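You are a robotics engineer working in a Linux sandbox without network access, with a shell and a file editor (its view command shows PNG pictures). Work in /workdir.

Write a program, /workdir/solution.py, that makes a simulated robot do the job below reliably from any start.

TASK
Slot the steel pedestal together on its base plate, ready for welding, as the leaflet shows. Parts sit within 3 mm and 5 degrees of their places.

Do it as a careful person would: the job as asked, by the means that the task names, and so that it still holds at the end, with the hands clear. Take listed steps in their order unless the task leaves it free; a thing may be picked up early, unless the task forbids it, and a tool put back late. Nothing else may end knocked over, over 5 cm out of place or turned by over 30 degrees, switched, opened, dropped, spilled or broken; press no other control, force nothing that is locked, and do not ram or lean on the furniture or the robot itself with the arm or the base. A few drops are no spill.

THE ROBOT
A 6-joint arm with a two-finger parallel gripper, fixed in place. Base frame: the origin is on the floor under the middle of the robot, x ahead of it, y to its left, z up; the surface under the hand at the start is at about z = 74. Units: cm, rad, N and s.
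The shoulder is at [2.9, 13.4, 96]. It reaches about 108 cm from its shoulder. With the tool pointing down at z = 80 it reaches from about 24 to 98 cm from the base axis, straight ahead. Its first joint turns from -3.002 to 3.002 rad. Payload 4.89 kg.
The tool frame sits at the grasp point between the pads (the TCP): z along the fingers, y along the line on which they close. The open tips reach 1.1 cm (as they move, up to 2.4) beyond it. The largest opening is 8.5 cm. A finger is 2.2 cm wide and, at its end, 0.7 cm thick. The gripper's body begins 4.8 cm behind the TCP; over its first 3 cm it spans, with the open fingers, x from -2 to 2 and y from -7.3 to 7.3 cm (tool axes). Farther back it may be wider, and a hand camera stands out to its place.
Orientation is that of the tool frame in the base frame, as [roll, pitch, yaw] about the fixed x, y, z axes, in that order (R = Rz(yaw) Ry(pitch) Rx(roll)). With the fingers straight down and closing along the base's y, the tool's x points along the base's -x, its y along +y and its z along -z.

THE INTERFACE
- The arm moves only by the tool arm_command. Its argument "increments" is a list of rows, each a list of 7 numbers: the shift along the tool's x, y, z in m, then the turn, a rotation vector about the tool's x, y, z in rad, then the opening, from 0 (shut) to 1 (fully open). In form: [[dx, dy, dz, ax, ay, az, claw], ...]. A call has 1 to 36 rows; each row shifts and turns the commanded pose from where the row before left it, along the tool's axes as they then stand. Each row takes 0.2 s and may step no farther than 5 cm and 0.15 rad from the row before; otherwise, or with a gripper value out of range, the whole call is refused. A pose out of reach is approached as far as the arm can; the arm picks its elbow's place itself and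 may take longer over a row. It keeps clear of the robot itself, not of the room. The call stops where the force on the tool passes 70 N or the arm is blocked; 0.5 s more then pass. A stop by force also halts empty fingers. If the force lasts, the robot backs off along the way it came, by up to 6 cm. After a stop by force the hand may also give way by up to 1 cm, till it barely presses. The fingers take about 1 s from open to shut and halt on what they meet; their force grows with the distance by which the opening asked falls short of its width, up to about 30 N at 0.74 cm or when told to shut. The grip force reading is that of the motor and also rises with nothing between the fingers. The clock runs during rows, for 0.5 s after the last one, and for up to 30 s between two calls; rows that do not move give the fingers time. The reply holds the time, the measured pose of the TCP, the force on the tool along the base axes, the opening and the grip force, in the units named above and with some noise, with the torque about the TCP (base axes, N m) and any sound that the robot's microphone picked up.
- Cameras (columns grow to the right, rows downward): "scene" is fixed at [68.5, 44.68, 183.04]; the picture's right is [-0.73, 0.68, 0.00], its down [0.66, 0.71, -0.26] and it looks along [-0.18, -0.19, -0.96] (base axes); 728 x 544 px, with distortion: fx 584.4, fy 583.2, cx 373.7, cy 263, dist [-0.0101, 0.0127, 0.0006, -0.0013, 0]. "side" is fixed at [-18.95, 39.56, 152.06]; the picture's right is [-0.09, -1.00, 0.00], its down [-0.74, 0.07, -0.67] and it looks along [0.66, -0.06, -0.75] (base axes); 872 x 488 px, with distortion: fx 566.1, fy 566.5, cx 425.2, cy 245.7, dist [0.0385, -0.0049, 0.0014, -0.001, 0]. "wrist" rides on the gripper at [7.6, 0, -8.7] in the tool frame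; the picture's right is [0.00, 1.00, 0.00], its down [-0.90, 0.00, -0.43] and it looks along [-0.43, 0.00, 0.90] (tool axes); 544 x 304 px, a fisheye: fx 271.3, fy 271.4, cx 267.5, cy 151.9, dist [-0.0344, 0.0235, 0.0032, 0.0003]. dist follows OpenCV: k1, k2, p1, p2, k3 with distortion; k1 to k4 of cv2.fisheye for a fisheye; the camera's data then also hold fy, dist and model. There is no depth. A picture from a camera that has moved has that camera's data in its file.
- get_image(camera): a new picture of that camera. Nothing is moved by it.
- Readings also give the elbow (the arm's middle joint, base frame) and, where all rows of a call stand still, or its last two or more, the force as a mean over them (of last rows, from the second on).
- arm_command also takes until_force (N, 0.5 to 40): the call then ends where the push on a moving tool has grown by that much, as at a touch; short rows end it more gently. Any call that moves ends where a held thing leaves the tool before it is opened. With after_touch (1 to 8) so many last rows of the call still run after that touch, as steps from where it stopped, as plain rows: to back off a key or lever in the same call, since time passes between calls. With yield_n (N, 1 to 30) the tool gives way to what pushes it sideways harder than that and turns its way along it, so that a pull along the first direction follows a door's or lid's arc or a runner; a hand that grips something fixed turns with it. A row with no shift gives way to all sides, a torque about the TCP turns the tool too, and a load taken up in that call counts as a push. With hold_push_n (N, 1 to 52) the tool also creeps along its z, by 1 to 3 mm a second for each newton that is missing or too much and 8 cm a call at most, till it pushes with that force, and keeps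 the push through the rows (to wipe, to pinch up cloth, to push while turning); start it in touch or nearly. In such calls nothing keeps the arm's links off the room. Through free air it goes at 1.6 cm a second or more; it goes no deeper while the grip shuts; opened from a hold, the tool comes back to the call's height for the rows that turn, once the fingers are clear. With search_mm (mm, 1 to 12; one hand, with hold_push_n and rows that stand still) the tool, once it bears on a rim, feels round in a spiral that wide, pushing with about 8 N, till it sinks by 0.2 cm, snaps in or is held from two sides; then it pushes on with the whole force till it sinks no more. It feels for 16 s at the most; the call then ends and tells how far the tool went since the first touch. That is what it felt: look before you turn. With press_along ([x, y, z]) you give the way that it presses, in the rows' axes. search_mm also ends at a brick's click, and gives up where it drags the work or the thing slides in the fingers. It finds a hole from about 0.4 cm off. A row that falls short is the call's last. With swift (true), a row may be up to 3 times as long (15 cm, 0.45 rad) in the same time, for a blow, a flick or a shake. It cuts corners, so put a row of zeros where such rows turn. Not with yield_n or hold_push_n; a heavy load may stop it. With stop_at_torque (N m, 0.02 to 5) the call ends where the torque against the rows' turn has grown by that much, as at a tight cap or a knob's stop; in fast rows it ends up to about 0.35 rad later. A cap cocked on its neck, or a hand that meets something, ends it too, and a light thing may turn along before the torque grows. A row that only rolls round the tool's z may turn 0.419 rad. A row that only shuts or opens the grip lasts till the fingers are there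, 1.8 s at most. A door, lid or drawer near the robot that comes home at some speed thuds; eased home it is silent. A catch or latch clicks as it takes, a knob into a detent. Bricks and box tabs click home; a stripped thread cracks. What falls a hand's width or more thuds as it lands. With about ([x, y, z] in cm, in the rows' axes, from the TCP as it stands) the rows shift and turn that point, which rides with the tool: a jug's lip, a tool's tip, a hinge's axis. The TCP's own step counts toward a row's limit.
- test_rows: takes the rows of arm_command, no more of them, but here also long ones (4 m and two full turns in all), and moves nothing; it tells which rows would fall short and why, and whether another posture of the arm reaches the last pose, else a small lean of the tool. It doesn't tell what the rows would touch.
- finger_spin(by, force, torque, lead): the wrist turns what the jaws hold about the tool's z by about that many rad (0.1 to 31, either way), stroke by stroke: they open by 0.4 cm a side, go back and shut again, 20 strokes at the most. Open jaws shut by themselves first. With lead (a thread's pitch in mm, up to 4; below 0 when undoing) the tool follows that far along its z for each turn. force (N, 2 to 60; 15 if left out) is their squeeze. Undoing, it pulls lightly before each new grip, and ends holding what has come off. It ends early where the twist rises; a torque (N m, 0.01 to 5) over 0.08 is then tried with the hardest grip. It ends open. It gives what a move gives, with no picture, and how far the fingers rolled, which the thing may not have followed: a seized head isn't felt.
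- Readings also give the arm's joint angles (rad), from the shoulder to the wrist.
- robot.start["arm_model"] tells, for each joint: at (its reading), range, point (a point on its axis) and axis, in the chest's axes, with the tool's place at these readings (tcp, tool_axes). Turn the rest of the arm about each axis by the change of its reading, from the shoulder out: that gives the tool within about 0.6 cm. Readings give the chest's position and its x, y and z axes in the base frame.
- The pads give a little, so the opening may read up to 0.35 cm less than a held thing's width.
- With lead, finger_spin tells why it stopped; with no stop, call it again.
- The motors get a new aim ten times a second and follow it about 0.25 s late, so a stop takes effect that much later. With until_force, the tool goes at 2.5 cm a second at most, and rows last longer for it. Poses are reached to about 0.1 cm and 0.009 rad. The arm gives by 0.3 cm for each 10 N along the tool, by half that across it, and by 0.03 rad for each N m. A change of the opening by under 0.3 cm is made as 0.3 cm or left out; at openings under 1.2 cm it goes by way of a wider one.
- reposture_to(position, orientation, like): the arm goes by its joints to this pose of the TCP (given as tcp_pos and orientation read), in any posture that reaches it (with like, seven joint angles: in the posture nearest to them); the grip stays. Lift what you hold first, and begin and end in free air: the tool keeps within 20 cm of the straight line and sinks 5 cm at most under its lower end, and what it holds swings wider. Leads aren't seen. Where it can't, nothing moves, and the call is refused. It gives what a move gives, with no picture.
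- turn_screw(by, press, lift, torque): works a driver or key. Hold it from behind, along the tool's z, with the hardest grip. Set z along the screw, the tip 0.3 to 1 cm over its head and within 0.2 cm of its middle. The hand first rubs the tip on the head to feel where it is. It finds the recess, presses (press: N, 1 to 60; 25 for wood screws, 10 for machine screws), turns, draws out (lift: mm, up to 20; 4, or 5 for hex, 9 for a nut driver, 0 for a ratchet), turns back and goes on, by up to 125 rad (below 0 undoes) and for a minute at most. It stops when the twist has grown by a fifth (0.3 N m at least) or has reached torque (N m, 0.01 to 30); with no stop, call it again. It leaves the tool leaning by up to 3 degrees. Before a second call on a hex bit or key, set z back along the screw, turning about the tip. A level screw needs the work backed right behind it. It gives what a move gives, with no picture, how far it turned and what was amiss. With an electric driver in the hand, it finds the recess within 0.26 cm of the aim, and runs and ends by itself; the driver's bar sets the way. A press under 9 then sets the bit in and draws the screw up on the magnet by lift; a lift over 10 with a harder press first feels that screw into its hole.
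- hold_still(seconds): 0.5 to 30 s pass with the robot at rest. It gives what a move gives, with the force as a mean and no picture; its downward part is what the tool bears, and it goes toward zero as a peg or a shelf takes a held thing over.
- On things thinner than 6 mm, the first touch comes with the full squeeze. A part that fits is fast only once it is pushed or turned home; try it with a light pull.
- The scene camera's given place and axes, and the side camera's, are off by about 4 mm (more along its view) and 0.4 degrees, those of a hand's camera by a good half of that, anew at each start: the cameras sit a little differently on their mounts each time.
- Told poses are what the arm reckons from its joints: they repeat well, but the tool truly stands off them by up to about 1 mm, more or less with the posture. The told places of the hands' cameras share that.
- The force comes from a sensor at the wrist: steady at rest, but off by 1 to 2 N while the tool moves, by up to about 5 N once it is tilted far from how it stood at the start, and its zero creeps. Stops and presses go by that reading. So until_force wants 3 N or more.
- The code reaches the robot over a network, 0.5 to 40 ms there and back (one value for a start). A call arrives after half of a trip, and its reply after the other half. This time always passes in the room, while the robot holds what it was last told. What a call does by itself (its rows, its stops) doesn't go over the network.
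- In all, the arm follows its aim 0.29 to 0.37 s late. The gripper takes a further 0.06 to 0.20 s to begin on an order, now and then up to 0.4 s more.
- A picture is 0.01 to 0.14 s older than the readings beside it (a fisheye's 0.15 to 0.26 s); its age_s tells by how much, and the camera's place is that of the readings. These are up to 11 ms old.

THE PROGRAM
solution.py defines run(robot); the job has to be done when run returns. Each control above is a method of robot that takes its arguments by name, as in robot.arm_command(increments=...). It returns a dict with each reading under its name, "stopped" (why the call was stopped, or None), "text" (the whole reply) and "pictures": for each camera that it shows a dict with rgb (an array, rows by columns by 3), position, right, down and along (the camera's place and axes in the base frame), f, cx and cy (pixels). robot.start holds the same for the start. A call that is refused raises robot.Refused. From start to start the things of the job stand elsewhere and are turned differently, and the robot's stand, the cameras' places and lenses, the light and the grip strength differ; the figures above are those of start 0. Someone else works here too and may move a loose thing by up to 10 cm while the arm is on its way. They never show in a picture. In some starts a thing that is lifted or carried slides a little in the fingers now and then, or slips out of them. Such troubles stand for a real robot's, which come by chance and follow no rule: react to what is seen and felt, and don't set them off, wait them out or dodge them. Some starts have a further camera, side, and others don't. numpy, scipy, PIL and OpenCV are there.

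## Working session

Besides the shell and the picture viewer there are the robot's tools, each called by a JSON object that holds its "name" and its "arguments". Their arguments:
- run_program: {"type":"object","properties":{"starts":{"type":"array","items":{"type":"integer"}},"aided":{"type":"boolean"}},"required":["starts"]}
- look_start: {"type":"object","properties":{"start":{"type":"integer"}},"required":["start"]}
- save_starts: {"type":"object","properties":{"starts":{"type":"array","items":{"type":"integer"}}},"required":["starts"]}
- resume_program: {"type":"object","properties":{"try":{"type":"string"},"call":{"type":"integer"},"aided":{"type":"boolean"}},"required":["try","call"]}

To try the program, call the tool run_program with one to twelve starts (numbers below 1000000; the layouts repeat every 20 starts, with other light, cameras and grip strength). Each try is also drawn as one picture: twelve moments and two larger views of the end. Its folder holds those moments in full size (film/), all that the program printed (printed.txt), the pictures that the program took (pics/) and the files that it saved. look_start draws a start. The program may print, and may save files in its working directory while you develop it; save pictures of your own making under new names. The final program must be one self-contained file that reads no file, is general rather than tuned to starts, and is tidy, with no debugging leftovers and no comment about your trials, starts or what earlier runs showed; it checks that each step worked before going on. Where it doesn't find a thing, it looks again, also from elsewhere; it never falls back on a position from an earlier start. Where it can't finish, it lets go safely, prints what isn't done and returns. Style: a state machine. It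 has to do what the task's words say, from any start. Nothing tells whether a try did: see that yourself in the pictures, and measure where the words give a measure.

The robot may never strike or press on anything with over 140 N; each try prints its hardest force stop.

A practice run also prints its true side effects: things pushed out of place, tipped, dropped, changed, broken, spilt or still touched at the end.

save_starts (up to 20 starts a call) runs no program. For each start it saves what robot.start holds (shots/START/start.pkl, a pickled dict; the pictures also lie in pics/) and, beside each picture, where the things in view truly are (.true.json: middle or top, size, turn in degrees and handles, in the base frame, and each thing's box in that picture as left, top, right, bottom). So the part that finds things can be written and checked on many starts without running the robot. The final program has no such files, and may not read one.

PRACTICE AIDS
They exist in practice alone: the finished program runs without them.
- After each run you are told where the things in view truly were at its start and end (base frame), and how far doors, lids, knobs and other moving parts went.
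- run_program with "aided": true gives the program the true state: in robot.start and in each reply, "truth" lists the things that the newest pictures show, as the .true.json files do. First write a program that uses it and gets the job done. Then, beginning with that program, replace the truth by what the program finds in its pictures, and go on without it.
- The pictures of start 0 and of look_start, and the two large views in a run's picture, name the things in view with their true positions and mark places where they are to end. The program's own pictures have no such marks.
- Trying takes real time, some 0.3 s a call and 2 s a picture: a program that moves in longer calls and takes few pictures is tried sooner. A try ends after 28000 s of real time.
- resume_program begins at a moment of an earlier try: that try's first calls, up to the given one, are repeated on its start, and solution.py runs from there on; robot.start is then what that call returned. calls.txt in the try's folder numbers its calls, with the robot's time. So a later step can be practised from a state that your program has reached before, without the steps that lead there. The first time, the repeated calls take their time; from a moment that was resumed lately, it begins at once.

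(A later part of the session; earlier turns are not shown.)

```bash
cd /workdir; python3 sm.py 031 | cut -c1-170 | grep -v "  plan" | sed 's/stopped in row [0-9]*: the held thing left.*/drop/'; n=$(grep -n "^trouble" runs/031_start84/full.txt | tail -1 | cut -d: -f1); sed -n "$((n-3)),\$p" runs/031_start84/full.txt | grep -E "^== (scan|exam|carry)|find|trouble" | cut -c1-150 | head -24
```

```text
##### 031_start77 w2 w1 r1 r1 r1 p1 p1 p1 b1 b1 l1 l1 b1 b1 b1 b1 | scans 8 exam 6 base [] maxF 2.3 left []
##### 031_start78 w1 w1 r1 r1(sl0.39) r1 p1 p1 p1 b1 b1 l1 l1(sl1.77) b1 b5[-0.03,-0.09] b1 b1 | scans 6 exam 18 base [] maxF 11.6 left []
  131 trouble: drop
  137   found cross rib [24.59, 1.92, 3.01] [180.0, 0.0, 0.0] err [0.06, 0.21, -0.17] tilt 0
  301 trouble: drop
  320   found lifting lug [-7.03, -13.86, 0.2] [-29.2, -0.0, 90.0] err [0.01, 0.14, -0.05] tilt 90
  337   found lifting lug [-22.31, -14.95, 1.6] [0.5, -0.0, 90.0] err [0.01, 0.09, -0.05] tilt 90
  375 trouble: drop
  404   found corner boss [37.91, -7.9, 2.65] [-0.7, 0.0, 0.0] err [0.04, 0.14, -0.1] tilt 0
  413 trouble: drop
  424   found corner boss [37.21, -7.51, 2.65] [0.0, 0.0, 0.0] err [0.04, 0.17, -0.1] tilt 0
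##### 031_start79 w1 w1 r1 r1 r1 p1 p1 p1 b1 b1 l1 l1 b1 b1 b1 b1 | scans 14 exam 23 base [] maxF 7.4 left []
  208 trouble: drop
  283   found end plate [11.56, -9.2, 0.84] [66.3, -9.5, 93.7] err [-0.06, -0.08, -0.03] tilt 94
  284      test_rows: row 5, 6, 7 (row 5: the arm would meet the robot's body; short by 1.0 cm a
  301   found end plate [26.15, -12.36, 3.1] [-0.1, 0.0, 90.0] err [-0.08, -0.04, 0.01] tilt 90
  380 trouble: drop
  391   found wide bush [28.02, 24.16, 1.22] [106.9, 0.0, 90.0] err [-0.02, -0.29, 0.09] tilt 90
  408   found wide bush [24.32, 4.14, 2.62] [90.9, 0.0, 90.0] err [-0.01, -0.21, -0.01] tilt 90
  425   found wide bush [24.43, -0.45, 2.65] [-3.9, -0.0, 0.0] err [-0.05, -0.07, -0.04] tilt 0
##### 031_start80 w1 w1 r1 r1 r1(sl0.46) p1 p1 p1 b1 b1 l1 l1 b1 b1 b1 b1 | scans 9 exam 12 base [] maxF 10.8 left []
  269 trouble: drop
  288   found wide bush [26.97, 14.85, 1.25] [3.4, 0.0, -180.0] err [-0.18, -0.03, -0.06] tilt 180
  305   found wide bush [24.22, 4.77, 2.62] [-46.1, -0.0, 90.0] err [-0.05, -0.2, 0.07] tilt 90
  322   found wide bush [24.58, -0.54, 2.65] [3.7, -0.0, 0.0] err [-0.05, -0.05, -0.06] tilt 0
##### 031_start81 w1 w1 r1 r1 r1 p1 p1 p1 b1 b1 l2 l1 b1(sl0.58) b1 b1 b1 | scans 5 exam 7 base [] maxF 12.4 left []
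##### 031_start82 w1 w1 r1 r1 r1 p1 p1 p1 b1 b3[-0.06,0.13] l1 l1 b1 b1 b1 b1 | scans 8 exam 7 base [] maxF 3.2 left []
##### 031_start83 w1 w1 r1 r1 r1 p1 p1 p1 b1 b1 l1 l1 b20[0.02,-0.06] b1 b1 b1 | scans 6 exam 8 base [] maxF 3.1 left []
##### 031_start84 w1 w1 r5(sl0.3)[-0.03,0.02] r1 r1(sl0.26) p3(sl1.99)[-0.06,-0.09] p3[-0.05,-0.11] p1 b1 b1 l1 l1 | scans 62 exam 22 base [] maxF 8.3 left ['corner boss'
  329 trouble: drop
  368   found corner boss [8.69, -5.39, 2.25] [-0.0, -0.0, -0.0] err [-0.02, -0.14, -0.12] tilt 0
  380 trouble: drop
  586 NOTE search aborted
##### 031_start85 w1 w1 r1 r1 r1 p1 p1 p1 b2 b1 l1 l1 b1 b1 b1 b1 | scans 3 exam 6 base [] maxF 13.2 left []
##### 031_start86 w1 w1 r1 r1 r1 p1 p1 p1 b1 b2 l1 l1 b1 b1 b1 b1 | scans 3 exam 6 base [] maxF 3.4 left []
##### 031_start87 w1 w1 r1 r2 r1 p1 p1 p1 b1 b1 l1 l1 b1 b1(sl0.26) b1 b1 | scans 8 exam 6 base [] maxF 2.6 left []
##### 031_start88 w1 w1 r1 r1 r1 p1 p1 p1 b2 b1 l1 l1 b1 b1 b1 b1 | scans 4 exam 10 base ['([-0.02, -0.0], -0.0)'] maxF 13.0 left []
  252 trouble: drop
  263   found wide bush [23.11, 11.74, 1.17] [74.0, 18.1, 90.1] err [-0.1, -0.14, 0.06] tilt 90
  280   found wide bush [24.58, 4.57, 2.62] [90.5, 0.0, 90.0] err [-0.07, -0.12, -0.09] tilt 90
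  297   found wide bush [24.57, -0.44, 2.65] [2.9, 0.0, 0.0] err [-0.06, -0.05, -0.12] tilt 0
trouble: stopped in row 2: the held thing left the tool; the commanded pose is now the measured one
== examine  call 448 t=775.8 w=1.0 lead 1.00 [10.8, -5.4, 0.7]
     find ('corner boss', [10.8, -5.4, 0.7], None, 'TRUE-exp [-0.86, 0.32, 2.28] at [9.94, -5.11, 1.73] yaw 75.0 tilt 32')
== examine  call 454 t=784.9 w=8.47 lead 1.00 [8.7, -5.4, 1.0]
     find ('corner boss', [8.7, -5.4, 1.0], None, 'TRUE-exp [1.24, 0.3, 1.98] at [9.94, -5.11, 1.73] yaw 75.0 tilt 32')
== scan  call 460 t=796.8 w=8.47 lead 0.61 [2.0, -13.0, 0.7]
== scan  call 462 t=802.8 w=8.47 lead 0.61 [0.0, 0.0, 3.5]
== scan  call 464 t=805.5 w=8.47 lead 0.61 [0.0, 0.0, 6.2]
== scan  call 466 t=807.2 w=8.47 lead 0.60 [2.0, 5.0, 0.7]
== scan  call 468 t=813.5 w=8.47 lead 0.60 [24.0, -13.0, 0.7]
== scan  call 470 t=819.1 w=8.47 lead 0.60 [24.5, 2.0, 5.4]
== scan  call 472 t=822.0 w=8.47 lead 0.59 [24.0, 5.0, 0.7]
== scan  call 474 t=823.7 w=8.47 lead 0.58 [29.5, -11.0, 2.9]
== examine  call 476 t=826.6 w=8.47 lead 0.88 [18.2, -17.6, 2.9]
     find ('corner boss', [18.2, -17.6, 2.9], None, 'TRUE-exp [-1.53, 0.61, -0.52] at [16.72, -16.99, 1.13] yaw -1.0 tilt 0')
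== scan  call 482 t=834.6 w=8.47 lead 0.56 [2.0, 21.0, 0.7]
== scan  call 484 t=840.7 w=8.47 lead 0.55 [24.0, 21.0, 0.7]
== scan  call 486 t=843.7 w=8.47 lead 0.54 [-20.0, -13.0, 0.7]
== scan  call 488 t=848.8 w=8.47 lead 0.54 [-20.0, 5.0, 0.7]
== scan  call 490 t=851.5 w=8.47 lead 0.53 [46.0, -13.0, 0.7]
== scan  call 492 t=857.4 w=8.47 lead 0.53 [46.0, 5.0, 0.7]
== scan  call 494 t=859.9 w=8.47 lead 0.52 [-28.0, 0.0, 6.4]
== scan  call 496 t=866.8 w=8.47 lead 0.51 [-20.0, 21.0, 0.7]
== scan  call 498 t=869.7 w=8.47 lead 0.50 [46.0, 21.0, 0.7]
```

```bash
cd /workdir; python3 q19.py 031_start84:448 031_start84:454; sed -n "380,\$p" runs/031_start84/full.txt | grep -E "find" | cut -c1-150 | head -14; grep -B3 -A3 -n "PROBE corner boss True off \[0.02, -0.06" runs/031_start83/full.txt | cut -c1-130
```

```text
031_start84 448 corner boss [10.8 -5.4  0.7] true [ 9.941 -5.106  1.728] 120.0 32
[[(0.48, [9.5, -4.6, 2.0]), (0.18, [8.2, -4.6, 2.0])], [(0.62, [9.6, -4.8, 2.0]), (0.21, [10.8, -4.8, 2.0])], [(0.42, [9.9, -4.8, 2.0]), (0.31, [10.6, -5.2, 2.0])]] 0.2708333333333333
031_start84 454 corner boss [ 8.7 -5.4  1. ] true [ 9.941 -5.106  1.728] 120.0 32
[[(0.46, [9.3, -4.6, 2.2]), (0.22, [9.0, -3.4, 2.2])], [(0.64, [9.6, -5.0, 2.2]), (0.3, [10.5, -5.6, 2.2])], [(0.5, [9.9, -4.8, 2.2]), (0.21, [11.1, -4.5, 2.2])]] 0.16666666666666666
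     find ('corner boss', [10.8, -5.4, 0.7], None, 'TRUE-exp [-0.86, 0.32, 2.28] at [9.94, -5.11, 1.73] yaw 75.0 tilt 32')
     find ('corner boss', [8.7, -5.4, 1.0], None, 'TRUE-exp [1.24, 0.3, 1.98] at [9.94, -5.11, 1.73] yaw 75.0 tilt 32')
     find ('corner boss', [18.2, -17.6, 2.9], None, 'TRUE-exp [-1.53, 0.61, -0.52] at [16.72, -16.99, 1.13] yaw -1.0 tilt 0')
     find ('corner boss', [8.4, -5.4, 3.5], None, 'TRUE-exp [1.54, 0.29, -0.52] at [9.94, -5.11, 1.73] yaw 75.0 tilt 32')
     find ('corner boss', [7.8, -6.0, 6.2], None, 'TRUE-exp [2.14, 0.89, -3.22] at [9.94, -5.11, 1.73] yaw 75.0 tilt 32')
     find ('corner boss', [12.2, -5.8, 5.4], None, 'TRUE-exp [-2.26, 0.69, -2.42] at [9.94, -5.11, 1.73] yaw 75.0 tilt 32')
     find ('corner boss', [17.2, -17.2, 2.9], None, 'TRUE-exp [-0.48, 0.16, -0.52] at [16.72, -16.99, 1.13] yaw -1.0 tilt 0')
     find ('corner boss', [9.5, -3.8, 0.7], None, 'TRUE-exp [0.44, -1.26, 2.28] at [9.94, -5.11, 1.73] yaw 75.0 tilt 32')
     find ('corner boss', [9.6, -4.8, 0.7], None, 'TRUE-exp [0.29, -0.36, 2.28] at [9.94, -5.11, 1.73] yaw 75.0 tilt 32')
     find ('corner boss', [9.6, -5.0, 3.5], None, 'TRUE-exp [0.34, -0.16, -0.52] at [9.94, -5.11, 1.73] yaw 75.0 tilt 32')
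     find ('corner boss', [9.4, -5.4, 6.2], None, 'TRUE-exp [0.49, 0.29, -3.22] at [9.94, -5.11, 1.73] yaw 75.0 tilt 32')
     find ('corner boss', [13.7, -5.0, 5.4], None, 'TRUE-exp [-3.76, -0.06, -2.42] at [9.94, -5.11, 1.73] yaw 75.0 tilt 32')
347-   [434] t=726.7 5 at [10.28, 5.51, 4.45] F [-0.5, 0.0, 0.3] M [0.0, -0.05, 0.01] w 2.0 | r 9: F
348-   [439] t=733.6 5 at [10.02, 5.45, 4.45] F [-0.3, -0.4, 0.4] M [0.03, -0.03, 0.02] w 2.0 | r 9: F
349-   [441] t=738.2 5 at [10.3, 5.13, 3.54] F [-1.0, 0.8, 0.7] M [0.01, 0.0, 0.01] w 2.0 | r 14: F
350:     PROBE corner boss True off [0.02, -0.06, -0.01] touches 20 slide -0.01
351-== release corner boss call 441 t=738.2 w=2.0
352-   [442] t=739.9  at [10.39, 5.1, 3.56] F [-0.8, 0.5, 0.8] M [-0.05, -0.11, 0.01] w 2.91 | None
353-   [443] t=741.3  at [10.38, 5.09, 7.6] F [-0.4, 0.0, -0.2] M [0.0, -0.05, -0.01] w 2.91 | None
```

View /workdir/v/a.png

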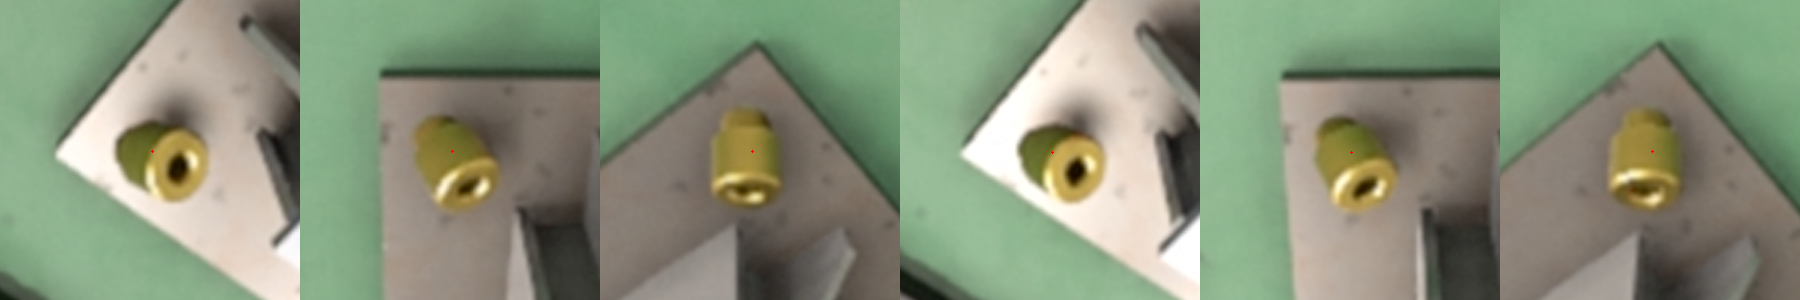

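```bash
cd /workdir; ls; wc -l src/*.py; cat build.sh
```

```text
build.sh
cam.py
cw.py
e1.py
ed.py
edge.py
ev_find.py
evf.txt
exp7.py
fit1.py
fit2.py
fit3.py
fit4.py
fit5.py
he7.npy
ins.py
lg.py
mkres.py
mont.py
off.py
off2.py
pics
pl.py
q1.py
q10.py
q11.py
q12.py
q13.py
q14.py
q15.py
q16.py
q17.py
q18.py
q19.py
q2.py
q20.py
q21.py
q22.py
q23.py
q24.py
q3.py
q8.py
q9.py
r1.py
r2.py
r3.py
r4.py
r5.py
r6.py
r7.py
runs
shots
sm.py
sm2.py
solution.py
src
src_v1
src_v1b
src_v2a
src_v2b
src_v3a
src_v3b
src_v4a
src_v4b
src_v4c
start0
sum.py
t1.py
t2.py
t3.py
t4.py
t5.py
t6.py
t7.py
t8.py
truth.py
v
x_cfg.py
x_drop.py
x_frame.py
x_pat.py
x_pocket.py
x_res.py
x_scoop.py
x_stop.py
xbase.py
   98 src/dev.py
  281 src/p1_base.py
   93 src/p2_find.py
  252 src/p3_parts.py
  162 src/p4_arm.py
  356 src/p5_plan.py
  483 src/p6_job.py
 1725 total
#!/bin/bash
# build.sh dev [extra files] | final
cd /workdir; cat src/p[1-9]_*.py > solution.py
if [ "$1" != final ]; then cat src/dev.py >> solution.py; shift; for f in "$@"; do cat $f >> solution.py; done; fi
python3 -c "import ast;ast.parse(open('solution.py').read())" && wc -l solution.py
```

```bash
cd /workdir; cat src/p1_base.py src/p3_parts.py
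```

```text
"""Slots the steel pedestal together on its base plate, in the leaflet's order.

Lengths are in cm. Poses are 4 x 4 matrices in the work frame: its origin lies on the bench under
the middle of the base plate, x runs along the plate, y away from the robot and z up. A part's own
frame sits in the middle of its top face, with x along its length.
"""
import copy
from collections import Counter
from dataclasses import dataclass, replace
from itertools import product

import cv2
import numpy as np
from numpy.linalg import inv, norm
from scipy.ndimage import map_coordinates, maximum_filter
from scipy.spatial.transform import Rotation

QUARTER = np.pi / 2


# ---------------------------------------------------------------- poses

def pose_of(x=0.0, y=0.0, z=0.0, yaw=0.0, pitch=0.0, roll=0.0):
    pose = np.eye(4)
    pose[:3, :3] = Rotation.from_euler("xyz", [roll, pitch, yaw]).as_matrix()
    pose[:3, 3] = x, y, z
    return pose


def hand_at(x, y, z, heading, lean=0.0):
    """Fingers down, the wrist camera looking toward heading, the tips leaning that way by lean."""
    return pose_of(x, y, z, heading, np.pi - lean)


def shifted(pose, x=0.0, y=0.0, z=0.0):
    moved = np.array(pose)
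    moved[..., :3, 3] += x, y, z
    return moved


def at_height(pose, z):
    return shifted(pose, z=z - pose[2, 3])


def carried(pose, points):
    return np.asarray(points, float) @ pose[:3, :3].T + pose[:3, 3]


def turn_between(a, b):
    return Rotation.from_matrix(a[:3, :3].T @ b[:3, :3]).as_rotvec()


def poses_between(a, b, step, turn=0.14):
    """Evenly spaced poses from just after a up to b."""
    shift, spin = b[:3, 3] - a[:3, 3], turn_between(a, b)
    count = int(np.ceil(max(1, norm(shift) / step, norm(spin) / turn)))
    poses = []
    for share in np.arange(1, count + 1) / count:
        pose = shifted(a, *shift * share)
        pose[:3, :3] = a[:3, :3] @ Rotation.from_rotvec(spin * share).as_matrix()
        poses.append(pose)
    return poses


def grid(xs, ys, z):
    x, y = np.meshgrid(xs, ys)
    return np.stack([x, y, np.full(x.shape, z)], -1)


# ---------------------------------------------------------------- pictures

def bright_metal(rgb):
    """High on the steel and brass parts, low on the bench and the racks."""
    return np.maximum(1.25 * rgb[..., 0] - 0.25 * rgb[..., 2], 0)


def dull_steel(rgb):
    """High on the base plate, low on the green bench and in dark openings."""
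    return rgb[..., 0] - 0.4 * rgb[..., 1]


def bench(rgb):
    """1 on the green bench, 0 on anything else."""
    excess = (rgb[..., 1] - np.maximum(rgb[..., 0], rgb[..., 2])) / (rgb[..., 1] + 20)
    return np.clip((excess - 0.04) / 0.08, 0, 1)


def not_bench(rgb):
    return 100 * (1 - bench(rgb))


def paper(rgb):
    """1 on what is light and has little colour, 0 on anything else."""
    level = rgb.min(-1) / np.percentile(rgb.mean(-1), 90)
    return np.clip((level - 0.4) / 0.2, 0, 1) * (1 - bench(rgb))


class Picture:
    """A picture with its camera's lens and pose."""

    def __init__(self, data):
        self.rgb = np.asarray(data["rgb"], np.float32)
        self.focal = np.array([data["f"], data.get("fy", data["f"])])
        self.centre = np.array([data["cx"], data["cy"]])
        self.lens = np.array(data.get("dist", np.zeros(5)), float)
        self.fisheye = data.get("model") == "fisheye"
        self.pose = pose_of(*data["position"])
        axes = np.array([data["right"], data["down"], data["along"]]).T
        self.pose[:3, :3] = Rotation.from_matrix(axes).as_matrix()

    @property
    def eye(self):
        return self.pose[:3, 3]

    def posed(self, pose):
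        other = copy.copy(self)
        other.pose = pose
        return other

    def project(self, points):
        q = (np.asarray(points, float) - self.eye) @ self.pose[:3, :3]
        k = self.lens
        if self.fisheye:
            side = norm(q[..., :2], axis=-1) + 1e-9
            angle = np.minimum(np.arctan2(side, q[..., 2]), 1.5)
            bent = angle * np.polyval([*k[::-1], 1], angle ** 2)
            flat = q[..., :2] * (bent / side)[..., None]
        else:
            x, y = (np.clip(q[..., i] / np.maximum(q[..., 2], 1e-3), -1.3, 1.3) for i in (0, 1))
            r = x * x + y * y
            gain = 1 + r * (k[0] + r * (k[1] + r * k[4]))
            flat = np.stack([x * gain + 2 * k[2] * x * y + k[3] * (r + 2 * x * x),
                             y * gain + 2 * k[3] * x * y + k[2] * (r + 2 * y * y)], -1)
        return flat * self.focal + self.centre

    def sample(self, image, points, outside=np.nan):
        """The image's values at a two-dimensional array of points."""
        pixels = self.project(points).astype(np.float32)
        return cv2.remap(image.astype(np.float32), pixels, None, cv2.INTER_LINEAR, borderValue=outside)

    def covered(self, boxes):
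        """An image that is 1 where these boxes (pose, half sizes) show."""
        image = np.zeros(self.rgb.shape[:2], np.uint8)
        lattice = np.array(list(product(np.linspace(-1, 1, 5), repeat=3)))
        for pose, half in boxes:
            pixels = self.project(carried(pose, lattice * (half + 0.1)))
            cv2.fillConvexPoly(image, cv2.convexHull(np.rint(pixels).astype(np.int32)), 1)
        return image


# ---------------------------------------------------------------- outlines
# An outline is an array of rows: a point on an edge, the normal of the face that ends there and
# the normal of the face beyond.

def side_normals(corners):
    sides = np.roll(corners, -1, 0) - corners
    return sides[:, ::-1] * [1, -1] / norm(sides, axis=1, keepdims=True)


def polygon(corners, spacing=0.45):
    """A level face whose corners run anticlockwise, or a hole in one if they run clockwise."""
    corners, rows = np.array(corners, float), []
    for a, b, normal in zip(corners, np.roll(corners, -1, 0), side_normals(corners)):
        count = int(np.ceil(norm(b - a) / spacing))
        rows += [(*(a + (b - a) * (i + 0.5) / count), 0, 0, 0, 1, *normal, 0) for i in range(count)]
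    return np.array(rows)


def rectangle(x, y, length, width):
    return [(x + a * length / 2, y + b * width / 2) for a, b in ((-1, -1), (1, -1), (1, 1), (-1, 1))]


def slot(x, y, length, width):
    return polygon(rectangle(x, y, length, width)[::-1], 0.35)


def circle(x, y, radius, hole=False):
    angles = np.linspace(0, 2 * np.pi, 4 * int(2 + 4 * radius), endpoint=False)
    c, s, o, side = np.cos(angles), np.sin(angles), 0 * angles, -1 if hole else 1
    return np.c_[x + radius * c, y + radius * s, o, o, o, o + 1, side * c, side * s, o]


def placed(pose, outline):
    turn = pose[:3, :3].T
    return np.c_[carried(pose, outline[:, :3]), outline[:, 3:6] @ turn, outline[:, 6:] @ turn]


def underside(outline, depth):
    return outline * [1, 1, 1, 1, 1, -1, 1, 1, 1] - np.eye(9)[2] * depth


def both_ways(*outlines):
    edges = np.vstack(outlines)
    return np.vstack([edges, edges[:, [0, 1, 2, 6, 7, 8, 3, 4, 5]]])


def slab(corners, thickness, holes=()):
    """All the edges of a level plate."""
    face, normals = np.vstack([polygon(corners), *holes]), side_normals(np.array(corners, float))
    uprights = [(*corner, -thickness / 2, *before, 0, *after, 0)
                for corner, before, after in zip(corners, np.roll(normals, 1, 0), normals)]
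    return both_ways(face, underside(face, thickness), uprights)


def edge_frames(picture, outline):
    """Where the outline's points fall in the picture, and the unit normals off the face there."""
    points = outline[:, :3]
    pixels = picture.project(points)
    along = picture.project(points + 0.01 * np.cross(outline[:, 3:6], outline[:, 6:])) - pixels
    outward = picture.project(points + 0.01 * outline[:, 6:]) - pixels
    normals = along[:, ::-1] * [-1, 1] / (norm(along, axis=1, keepdims=True) + 1e-12)
    return pixels, normals * np.sign((normals * outward).sum(1, keepdims=True))


def find_edges(picture, outline, image, reach):
    """Looks up to reach pixels across each point of the outline for a step down off the face."""
    pixels, normals = edge_frames(picture, outline)
    offsets = np.arange(-reach - 1, reach + 1.01, 0.25)
    spots = pixels[:, None] + normals[:, None] * offsets[None, :, None]
    smooth = cv2.GaussianBlur(image, (0, 0), max(0.5, reach / 5))
    profile = map_coordinates(smooth, [spots[..., 1], spots[..., 0]], order=3, mode="nearest")
    steps, offsets = profile[:, :-4] - profile[:, 4:], offsets[2:-2]
    peaks = steps * (steps == maximum_filter(steps, (1, 3))) * np.exp(-0.5 * (offsets / reach) ** 2)
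    rows, best = np.arange(len(steps)), peaks[:, 1:-1].argmax(1) + 1
    before, peak, after = (steps[rows, best + i] for i in (-1, 0, 1))
    offset = offsets[best] + 0.125 * np.clip((before - after) / (before - 2 * peak + after - 1e-9), -2, 2)
    inside = ((pixels > 3) & (pixels < np.array(image.shape[::-1]) - 4)).all(1)
    found = inside & (peaks[rows, best] > 0) & (peak > 4 / max(1, reach / 4))
    return pixels + normals * offset[:, None], normals, found, inside


def fit_edges(views, guess, spread, channel, reaches):
    """Fits numbers to pictures: views(numbers) pairs each picture with the outline it should show.

    Gives the numbers and the share of the outline's points in view that lie on an edge.
    """
    guess, spread = np.array(guess, float), np.maximum(spread, 1e-5)
    numbers, images = guess.copy(), [channel(picture.rgb) for picture, _ in views(guess)]

    def misses(trial):
        return np.concatenate([((picture.project(outline[:, :3]) - spots) * normals).sum(1)[found]
                               for (picture, outline), (spots, normals, found, _) in zip(views(trial), edges)])

    for reach in reaches:
        edges = [find_edges(*view, image, reach) for view, image in zip(views(numbers), images)]
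        for _ in range(4):
            miss = misses(numbers)
            slopes = np.stack([(misses(numbers + step) - miss) / 1e-5 for step in np.eye(len(guess)) * 1e-5], 1)
            weighted = slopes.T / (1 + (miss / max(0.3, reach / 4)) ** 2)
            numbers -= np.linalg.solve(weighted @ slopes + np.diag(spread ** -2),
                                       weighted @ miss + (numbers - guess) / spread ** 2)
    return numbers, (abs(misses(numbers)) < 1).sum() / max(1, sum(inside.sum() for *_, inside in edges))


def match_outline(picture, channel, outline, place, radius, turn, boxes=()):
    """Slides and turns an outline over what a picture shows round a place, leaving out the boxes.

    Gives the best fits as pairs of a score (1 at most) and the pose that takes the outline there.
    """
    cell, height = 0.15, outline[:, 2].mean()
    sight = np.array([*place[:2], height]) - picture.eye
    shear = np.outer(height - outline[:, 2], sight[:2] / sight[2])
    extent = norm(outline[:, :2], axis=1).max()
    half = int((extent + abs(shear).max()) / cell) + 2
    span = np.arange(-int(radius / cell) - half, int(radius / cell) + half + 1) * cell
    ground = grid(place[0] + span, place[1] + span, height)
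    flat = cv2.GaussianBlur(picture.sample(np.log(channel(picture.rgb) + 30), ground), (0, 0), 0.9)
    slopes = np.nan_to_num(np.gradient(flat)[::-1]) * (1 - picture.sample(picture.covered(boxes), ground, 1))
    slopes /= norm(slopes, axis=0) + 0.04
    yaws = np.linspace(0, turn, int(turn * extent / 0.3) + 1, endpoint=False)
    scores = []
    for yaw in yaws:
        turned = placed(pose_of(yaw=yaw), outline)
        columns, rows = np.rint((turned[:, :2] + shear) / cell).astype(int).T + half
        kernels = np.zeros((2 * half + 1, 2 * half + 1, 2), np.float32)
        np.add.at(kernels, (rows, columns), -turned[:, 6:8] / norm(turned[:, 6:8], axis=1).sum())
        scores.append(sum(cv2.matchTemplate(slopes[i], kernels[..., i], cv2.TM_CCORR) for i in (0, 1)))
    best, which = np.max(scores, 0), np.argmax(scores, 0)
    peaks = np.argwhere((best > 0.15) & (best == maximum_filter(best, 9)))
    fits = [(best[i, j], pose_of(*ground[i + half, j + half, :2], yaw=yaws[which[i, j]])) for i, j in peaks]
    return sorted(fits, key=lambda fit: -fit[0])[:8]


# ---------------------------------------------------------------- the parts

UPRIGHT, LYING, UPSIDE_DOWN = 0.0, QUARTER, np.pi    # the ways to rest, as tilts about a part's x
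FULL_OPENING = 8.5


def finger_reach(opening):
    """How far the fingertips stand beyond the TCP: they swing forward as they close."""
    return 2.4 - 5.715 + np.sqrt(5.715 ** 2 - (opening / 2 - 0.6) ** 2)


@dataclass(eq=False)
class Grip:
    tips: np.ndarray         # where the fingertips end up, with the tool's axes, in the part's frame
    width: float
    cost: float = 0.0
    shallow: bool = False    # it holds only if the tips go right down to what the part lies on
    tight: bool = False      # the fingers open as little as they can

    @property
    def hand(self):
        return self.tips @ pose_of(z=-finger_reach(self.width))

    @property
    def opening(self):
        return self.width + (0.7 if self.tight else 1.0 if self.shallow else 1.5)


@dataclass(eq=False)
class Kind:
    name: str
    edges: np.ndarray
    rests: tuple
    grips: list
    seats: list
    stores: list
    depth: float             # how far it sinks into its opening
    spins: int = 2           # in how many positions round its z it looks the same

    def __post_init__(self):
        self.low, self.high = self.edges[:, :3].min(0), self.edges[:, :3].max(0)
        self.centre = (self.low + self.high) / 2
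        self.turns = np.array([pose_of(yaw=2 * np.pi * i / self.spins) for i in range(self.spins)])

    def resting(self, rest, slant=0.0, toward=0.0):
        """Its pose when it rests that way on the bench, over the origin; with a slant it leans on something."""
        pose = pose_of(roll=slant) @ pose_of(yaw=toward, roll=rest) @ pose_of(*-self.centre)
        return shifted(pose, z=-carried(pose, self.edges[:, :3])[:, 2].min())

    def standing(self):
        """Poses in which it may stand on its end or on a corner."""
        if self in RINGS:
            return [self.resting(0.7)]
        return [self.resting(self.rests[-1], -QUARTER, QUARTER), self.resting(UPRIGHT, 0.5, QUARTER)]

    def leaning(self):
        """Poses in which it may be propped up on another thing."""
        if self in RINGS:
            return [self.resting(1.1), self.resting(2.4)]
        slants = [*product((-0.45, -0.85), np.arange(4) * QUARTER), (-1.2, 0)]
        return [self.resting(self.rests[-1], *slant) for slant in slants]

    def outline(self, pose):
        """The edges of the faces that look upward in that pose, and so are lighter than the rest."""
        face, beyond = self.edges[:, 3:6] @ pose[2, :3], self.edges[:, 6:] @ pose[2, :3]
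        return self.edges[(face > 0.45) & (face - beyond > 0.35)]


def plate(name, right_half, spans, seats, stores, depth, holes=()):
    """An upright plate, from the corners of its right half going up.

    It is pinched from above or aslant. Lying flat, it is taken by its edges at one of the spans (x, height).
    """
    corners = right_half + [(-x, z) for x, z in right_half[::-1]]
    edges = placed(pose_of(y=-0.2, roll=QUARTER), slab(corners, 0.4, holes))
    length, height = np.ptp(corners, axis=0)
    pinch = min(3.2, height - 0.8)
    grips = [Grip(hand_at(x, 0, -reach, 0), 0.4, abs(x) / 3 + (pinch - reach) / 2)
             for x in (0, -length / 5, length / 5) for reach in (pinch, 1.6)]
    grips += [Grip(hand_at(0, 0, -height / 2, 0, lean) @ pose_of(z=0.8), 0.4, 2.0) for lean in (-0.85, 0.85)]
    across = [(x, -span / 2, 0, span) for x, span in spans]
    if length < 7:
        across.append((0, edges[:, 2].mean(), QUARTER, length))
    grips += [Grip(pose_of(x, 0, z, roll=-QUARTER) @ hand_at(0, 0, -0.18, heading + flip), span,
                   abs(x) / 5 + heading / 4, shallow=True)
              for x, z, heading, span in across for flip in (0, np.pi)]
    return Kind(name, edges, (UPRIGHT, LYING), grips, seats, stores, depth)


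def ring(name, radius, spigot, bore, seats):
    """A bored head on a spigot. Lying on its side, it is posed with its y upward."""
    flanks = [(side * (radius if z > -1.6 else spigot), 0, z, 0, 1, 0, side, 0, 0)
              for side in (-1, 1) for z in np.arange(-0.1, -2.5, -0.2)]
    top, end, hole = circle(0, 0, radius - 0.03), circle(0, 0, spigot), circle(0, 0, bore, hole=True)
    edges = np.vstack([both_ways(top, underside(top, 1.6), underside(end, 2.5)), hole, underside(hole, 2.5), flanks])
    width = 2 * radius
    from_above = [Grip(hand_at(0, 0, -reach, 0), width, 2.4 * (1.35 - reach)) for reach in (1.35, 1.05, 0.8)]
    from_below = [Grip(hand_at(0, 0, -0.3, 0, np.pi), width)]
    from_the_side = [Grip(hand_at(0.55, 0, -0.8, 0, QUARTER), width),
                     Grip(hand_at(0.55, 0, -1.25, 0, QUARTER) @ pose_of(yaw=QUARTER), 2.5, 0.5)]
    grips = [replace(grip, tips=grip.tips @ pose_of(yaw=flip) @ pose_of(x), cost=grip.cost + abs(x))
             for grip in from_above + from_below + from_the_side for flip in (0, np.pi) for x in (0, -0.5, 0.5)]
    grips += [Grip(hand_at(0, 0, 0, 0, lean) @ pose_of(z=1.35 - abs(lean)), width, abs(lean))
              for lean in (-0.3, 0.2, 0.4)]
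    grips += [Grip(hand_at(radius - 0.92, 0, z, 0, lean) @ pose_of(yaw=flip), width)
              for z, lean in ((-1.4, QUARTER / 2), (-0.88, 3 * QUARTER / 2)) for flip in (0, np.pi)]
    return Kind(name, edges, (UPRIGHT, LYING, UPSIDE_DOWN), grips, seats, [], 0.9, spins=36)


WEB = plate("long web",
            [(2, -5), (2, -5.9), (4, -5.9), (4, -5), (7.5, -5), (7.5, 0), (5.72, 0), (5.72, -2.5), (5.28, -2.5),
             (5.28, 0), (3.55, 0), (3.55, 0.5), (1.95, 0.5), (1.95, 0), (0.22, 0), (0.22, -2.5)],
            [(0, 5), (-5.6, 5), (5.6, 5)],
            [pose_of(0, y, 6.0) for y in (2, -2)], [pose_of(-28, y, 6.4) for y in (2, 7)], 0.9)
RIB = plate("cross rib", [(1.78, -5), (1.78, -2.5), (2.22, -2.5), (2.22, -5), (5.5, -5), (5.5, -3.75), (2.9, 0)],
            [(0, 5), (-2, 5), (2, 5)],
            [pose_of(x, 0, 6.0, QUARTER) for x in (0, -5.5, 5.5)], [pose_of(24.5, y, 5.4) for y in (-3, 2, 7)], 5.0)
END_PLATE = plate("end plate", [(1, -5.9), (1, -5), (2.9, -5), (2.9, 0)], [(0, 5.9), (-2.3, 5), (2.3, 5)],
                  [pose_of(x, 0, 6.0, QUARTER) for x in (7.77, -7.77)], [pose_of(x, -5, 6.4) for x in (-23, -33)], 0.9)
TOP_PLATE = Kind("top plate",
                 slab(rectangle(0, 0, 17, 5.6), 0.5,
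                      [slot(x, y, 1.63, 0.43) for x in (-2.75, 2.75) for y in (-2, 2)]
                      + [slot(x, 0, 0.43, 1.64) for x in (-7, 7)]
                      + [circle(x, 0, 0.87, hole=True) for x in (-2.75, 2.75)]),
                 (UPRIGHT,),
                 [Grip(hand_at(x, 0, -reach, 0), 5.6, abs(x) / 2 - reach, reach < 0.5)
                  for x in (1.7, -1.7, 3.8, -3.8, 7, -7) for reach in (1.05, 0.48)],
                 [pose_of(0, 0, 6.5)], [pose_of(29.5, -11, 2.9)], 0.5)
BUSH = ring("wide bush", 1.25, 0.83, 0.5, [pose_of(x, 0, 8.1) for x in (-2.75, 2.75)])
LUG = plate("lifting lug",
            [(0.8, -3.8), (0.8, -3.3), (1.5, -3.3)]
            + [(1.5 * np.cos(a), 1.5 * np.sin(a) - 1.5) for a in np.radians(np.arange(0, 90, 12))], [(0, 3.8)],
            [pose_of(x, 0, 9.8, QUARTER) for x in (7, -7)], [pose_of(x, -11.5, 4.7) for x in (-24, -32)], 0.5,
            [circle(0, -1.5, 0.62, hole=True)])
BOSS = ring("corner boss", 1.0, 0.66, 0.4, [pose_of(x, y, 2.6) for x, y in CORNERS])
ORDER, RINGS = (WEB, RIB, END_PLATE, TOP_PLATE, BUSH, LUG, BOSS), (BUSH, BOSS)


@dataclass(eq=False)
class Part:
    kind: Kind
    pose: np.ndarray

    @property
    def middle(self):
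        return carried(self.pose, self.kind.centre)

    @property
    def bottom(self):
        return carried(self.pose, self.kind.edges[:, :3])[:, 2].min()

    @property
    def foot(self):
        return np.array([*self.middle[:2], self.bottom])

    @property
    def box(self):
        return self.pose @ pose_of(*self.kind.centre), (self.kind.high - self.kind.low) / 2

    @property
    def boxes(self):
        """Like box, but in steps down a cross rib's sloping shoulders."""
        if self.kind is not RIB:
            return [self.box]
        return [(self.pose @ pose_of(z=-2.5 - drop / 2), np.array([3.42 + 0.69 * drop, 0.2, 2.5 - drop / 2]))
                for drop in (0, 0.75, 1.5, 2.25, 3)]

    @property
    def rest(self):
        tilt = np.arccos(np.clip(self.pose[2, 2], -1, 1))
        return min(self.kind.rests, key=lambda rest: abs(rest - tilt))

    def moved(self, x=0.0, y=0.0, z=0.0, yaw=0.0, pitch=0.0, roll=0.0):
        """The part shifted, and turned about its middle."""
        middle = self.middle
        return Part(self.kind, pose_of(*middle + (x, y, z), yaw, pitch, roll) @ shifted(self.pose, *-middle))

    def levelled(self):
        """The part resting squarely, if that is within what a measurement may be off."""
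        yaw = np.arctan2(self.pose[1, 0], self.pose[0, 0])
        level = Part(self.kind, pose_of(yaw=yaw) @ self.kind.resting(self.rest))
        level = level.moved(*self.middle - level.middle)
        gaps = carried(level.pose, self.kind.edges[:, :3]) - carried(self.pose, self.kind.edges[:, :3])
        return level if norm(gaps, axis=1).max() < 0.3 else self

    def sits_at(self, seat, within):
        turn = min(norm(turn_between(self.pose @ turn, seat.pose)) for turn in self.kind.turns)
        return norm(self.middle - seat.middle) < within and turn < 0.15


# ---------------------------------------------------------------- finding parts

ANY_WAY, ON_THE_LEVEL = (1, 1, 1, 0.2, 0.1, 0.1), (0.5, 0.5, 0, 0.05, 0, 0)


def measure(pictures, part, spread):
    """The part as fitted to the pictures from where it is expected, and the share of it that was seen."""
    outline = part.kind.outline(part.pose)

    def views(numbers):
        expected = placed(part.moved(*numbers).pose, outline)
        return [(picture, expected) for picture in pictures]

    numbers, share = fit_edges(views, np.zeros(6), spread, bright_metal, (5, 3, 2, 1.5))
    return part.moved(*numbers), share


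def looks_yellow(picture, part):
    """Glare may whiten a boss's top, so its flank counts too."""
    inside = carried(part.pose, 0.2 * part.kind.centre + 0.8 * part.kind.edges[None, :, :3])
    red, blue = (picture.sample(picture.rgb[..., i], inside, 0) for i in (0, 2))
    return (red - blue > 0.25 * (red + 20)).mean() > 0.22


def confirm(picture, part):
    """The part as the picture shows it, or None if it is not where it is thought to be."""
    found, share = measure([picture], part, ON_THE_LEVEL)
    shift = carried(inv(part.pose), found.middle) - part.kind.centre
    if part.rest == UPRIGHT and part.kind not in (TOP_PLATE, *RINGS):
        return part if share > 0.45 and abs(shift[1]) < 0.3 else None    # seen from its end, its length tells little
    return found if share > 0.45 and norm(shift) < 0.4 else None


def sightings(picture, kind, poses, place, radius, boxes):
    """What looks like such a part in one of the poses, turned any way, round a place and apart from the boxes.

    Gives pairs of a score and a part, the best first.
    """
    found = []
    for pose in poses:
        turn = 2 * np.pi if abs(pose[2, 2]) < 0.99 else 0 if kind in RINGS else np.pi
        pose = shifted(pose, z=place[2])
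        fits = match_outline(picture, bright_metal, placed(pose, kind.outline(pose)), place, radius, turn, boxes)
        found += [(score, Part(kind, shift @ pose)) for score, shift in fits]
    found = [(score, part) for score, part in found if looks_yellow(picture, part) == (kind is BOSS)]
    return sorted(found, key=lambda sighting: -sighting[0])


def identify(pictures, kind, place, boxes, guesses):
    """The parts of that kind that the pictures agree on round a place, each with the share of it that was seen."""

    def likeliest(poses, some_pictures, count):
        seen = [each for picture in some_pictures for each in sightings(picture, kind, poses, place, 4.5, boxes)]
        return [part for _, part in sorted(seen, key=lambda sighting: -sighting[0])[:count]]

    poses = [kind.resting(rest) for rest in kind.rests] + kind.standing()
    parts = [part for pose in poses for part in likeliest([pose], pictures, 4)]
    fits = [measure(pictures, part, ANY_WAY) for part in guesses + parts + likeliest(kind.leaning(), pictures[1:2], 10)]
    return [(part, share) for part, share in fits
            if part.bottom > -0.45 and share > (0.5 if kind in RINGS and abs(part.pose[2, 2]) < 0.9 else 0.65)]
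```

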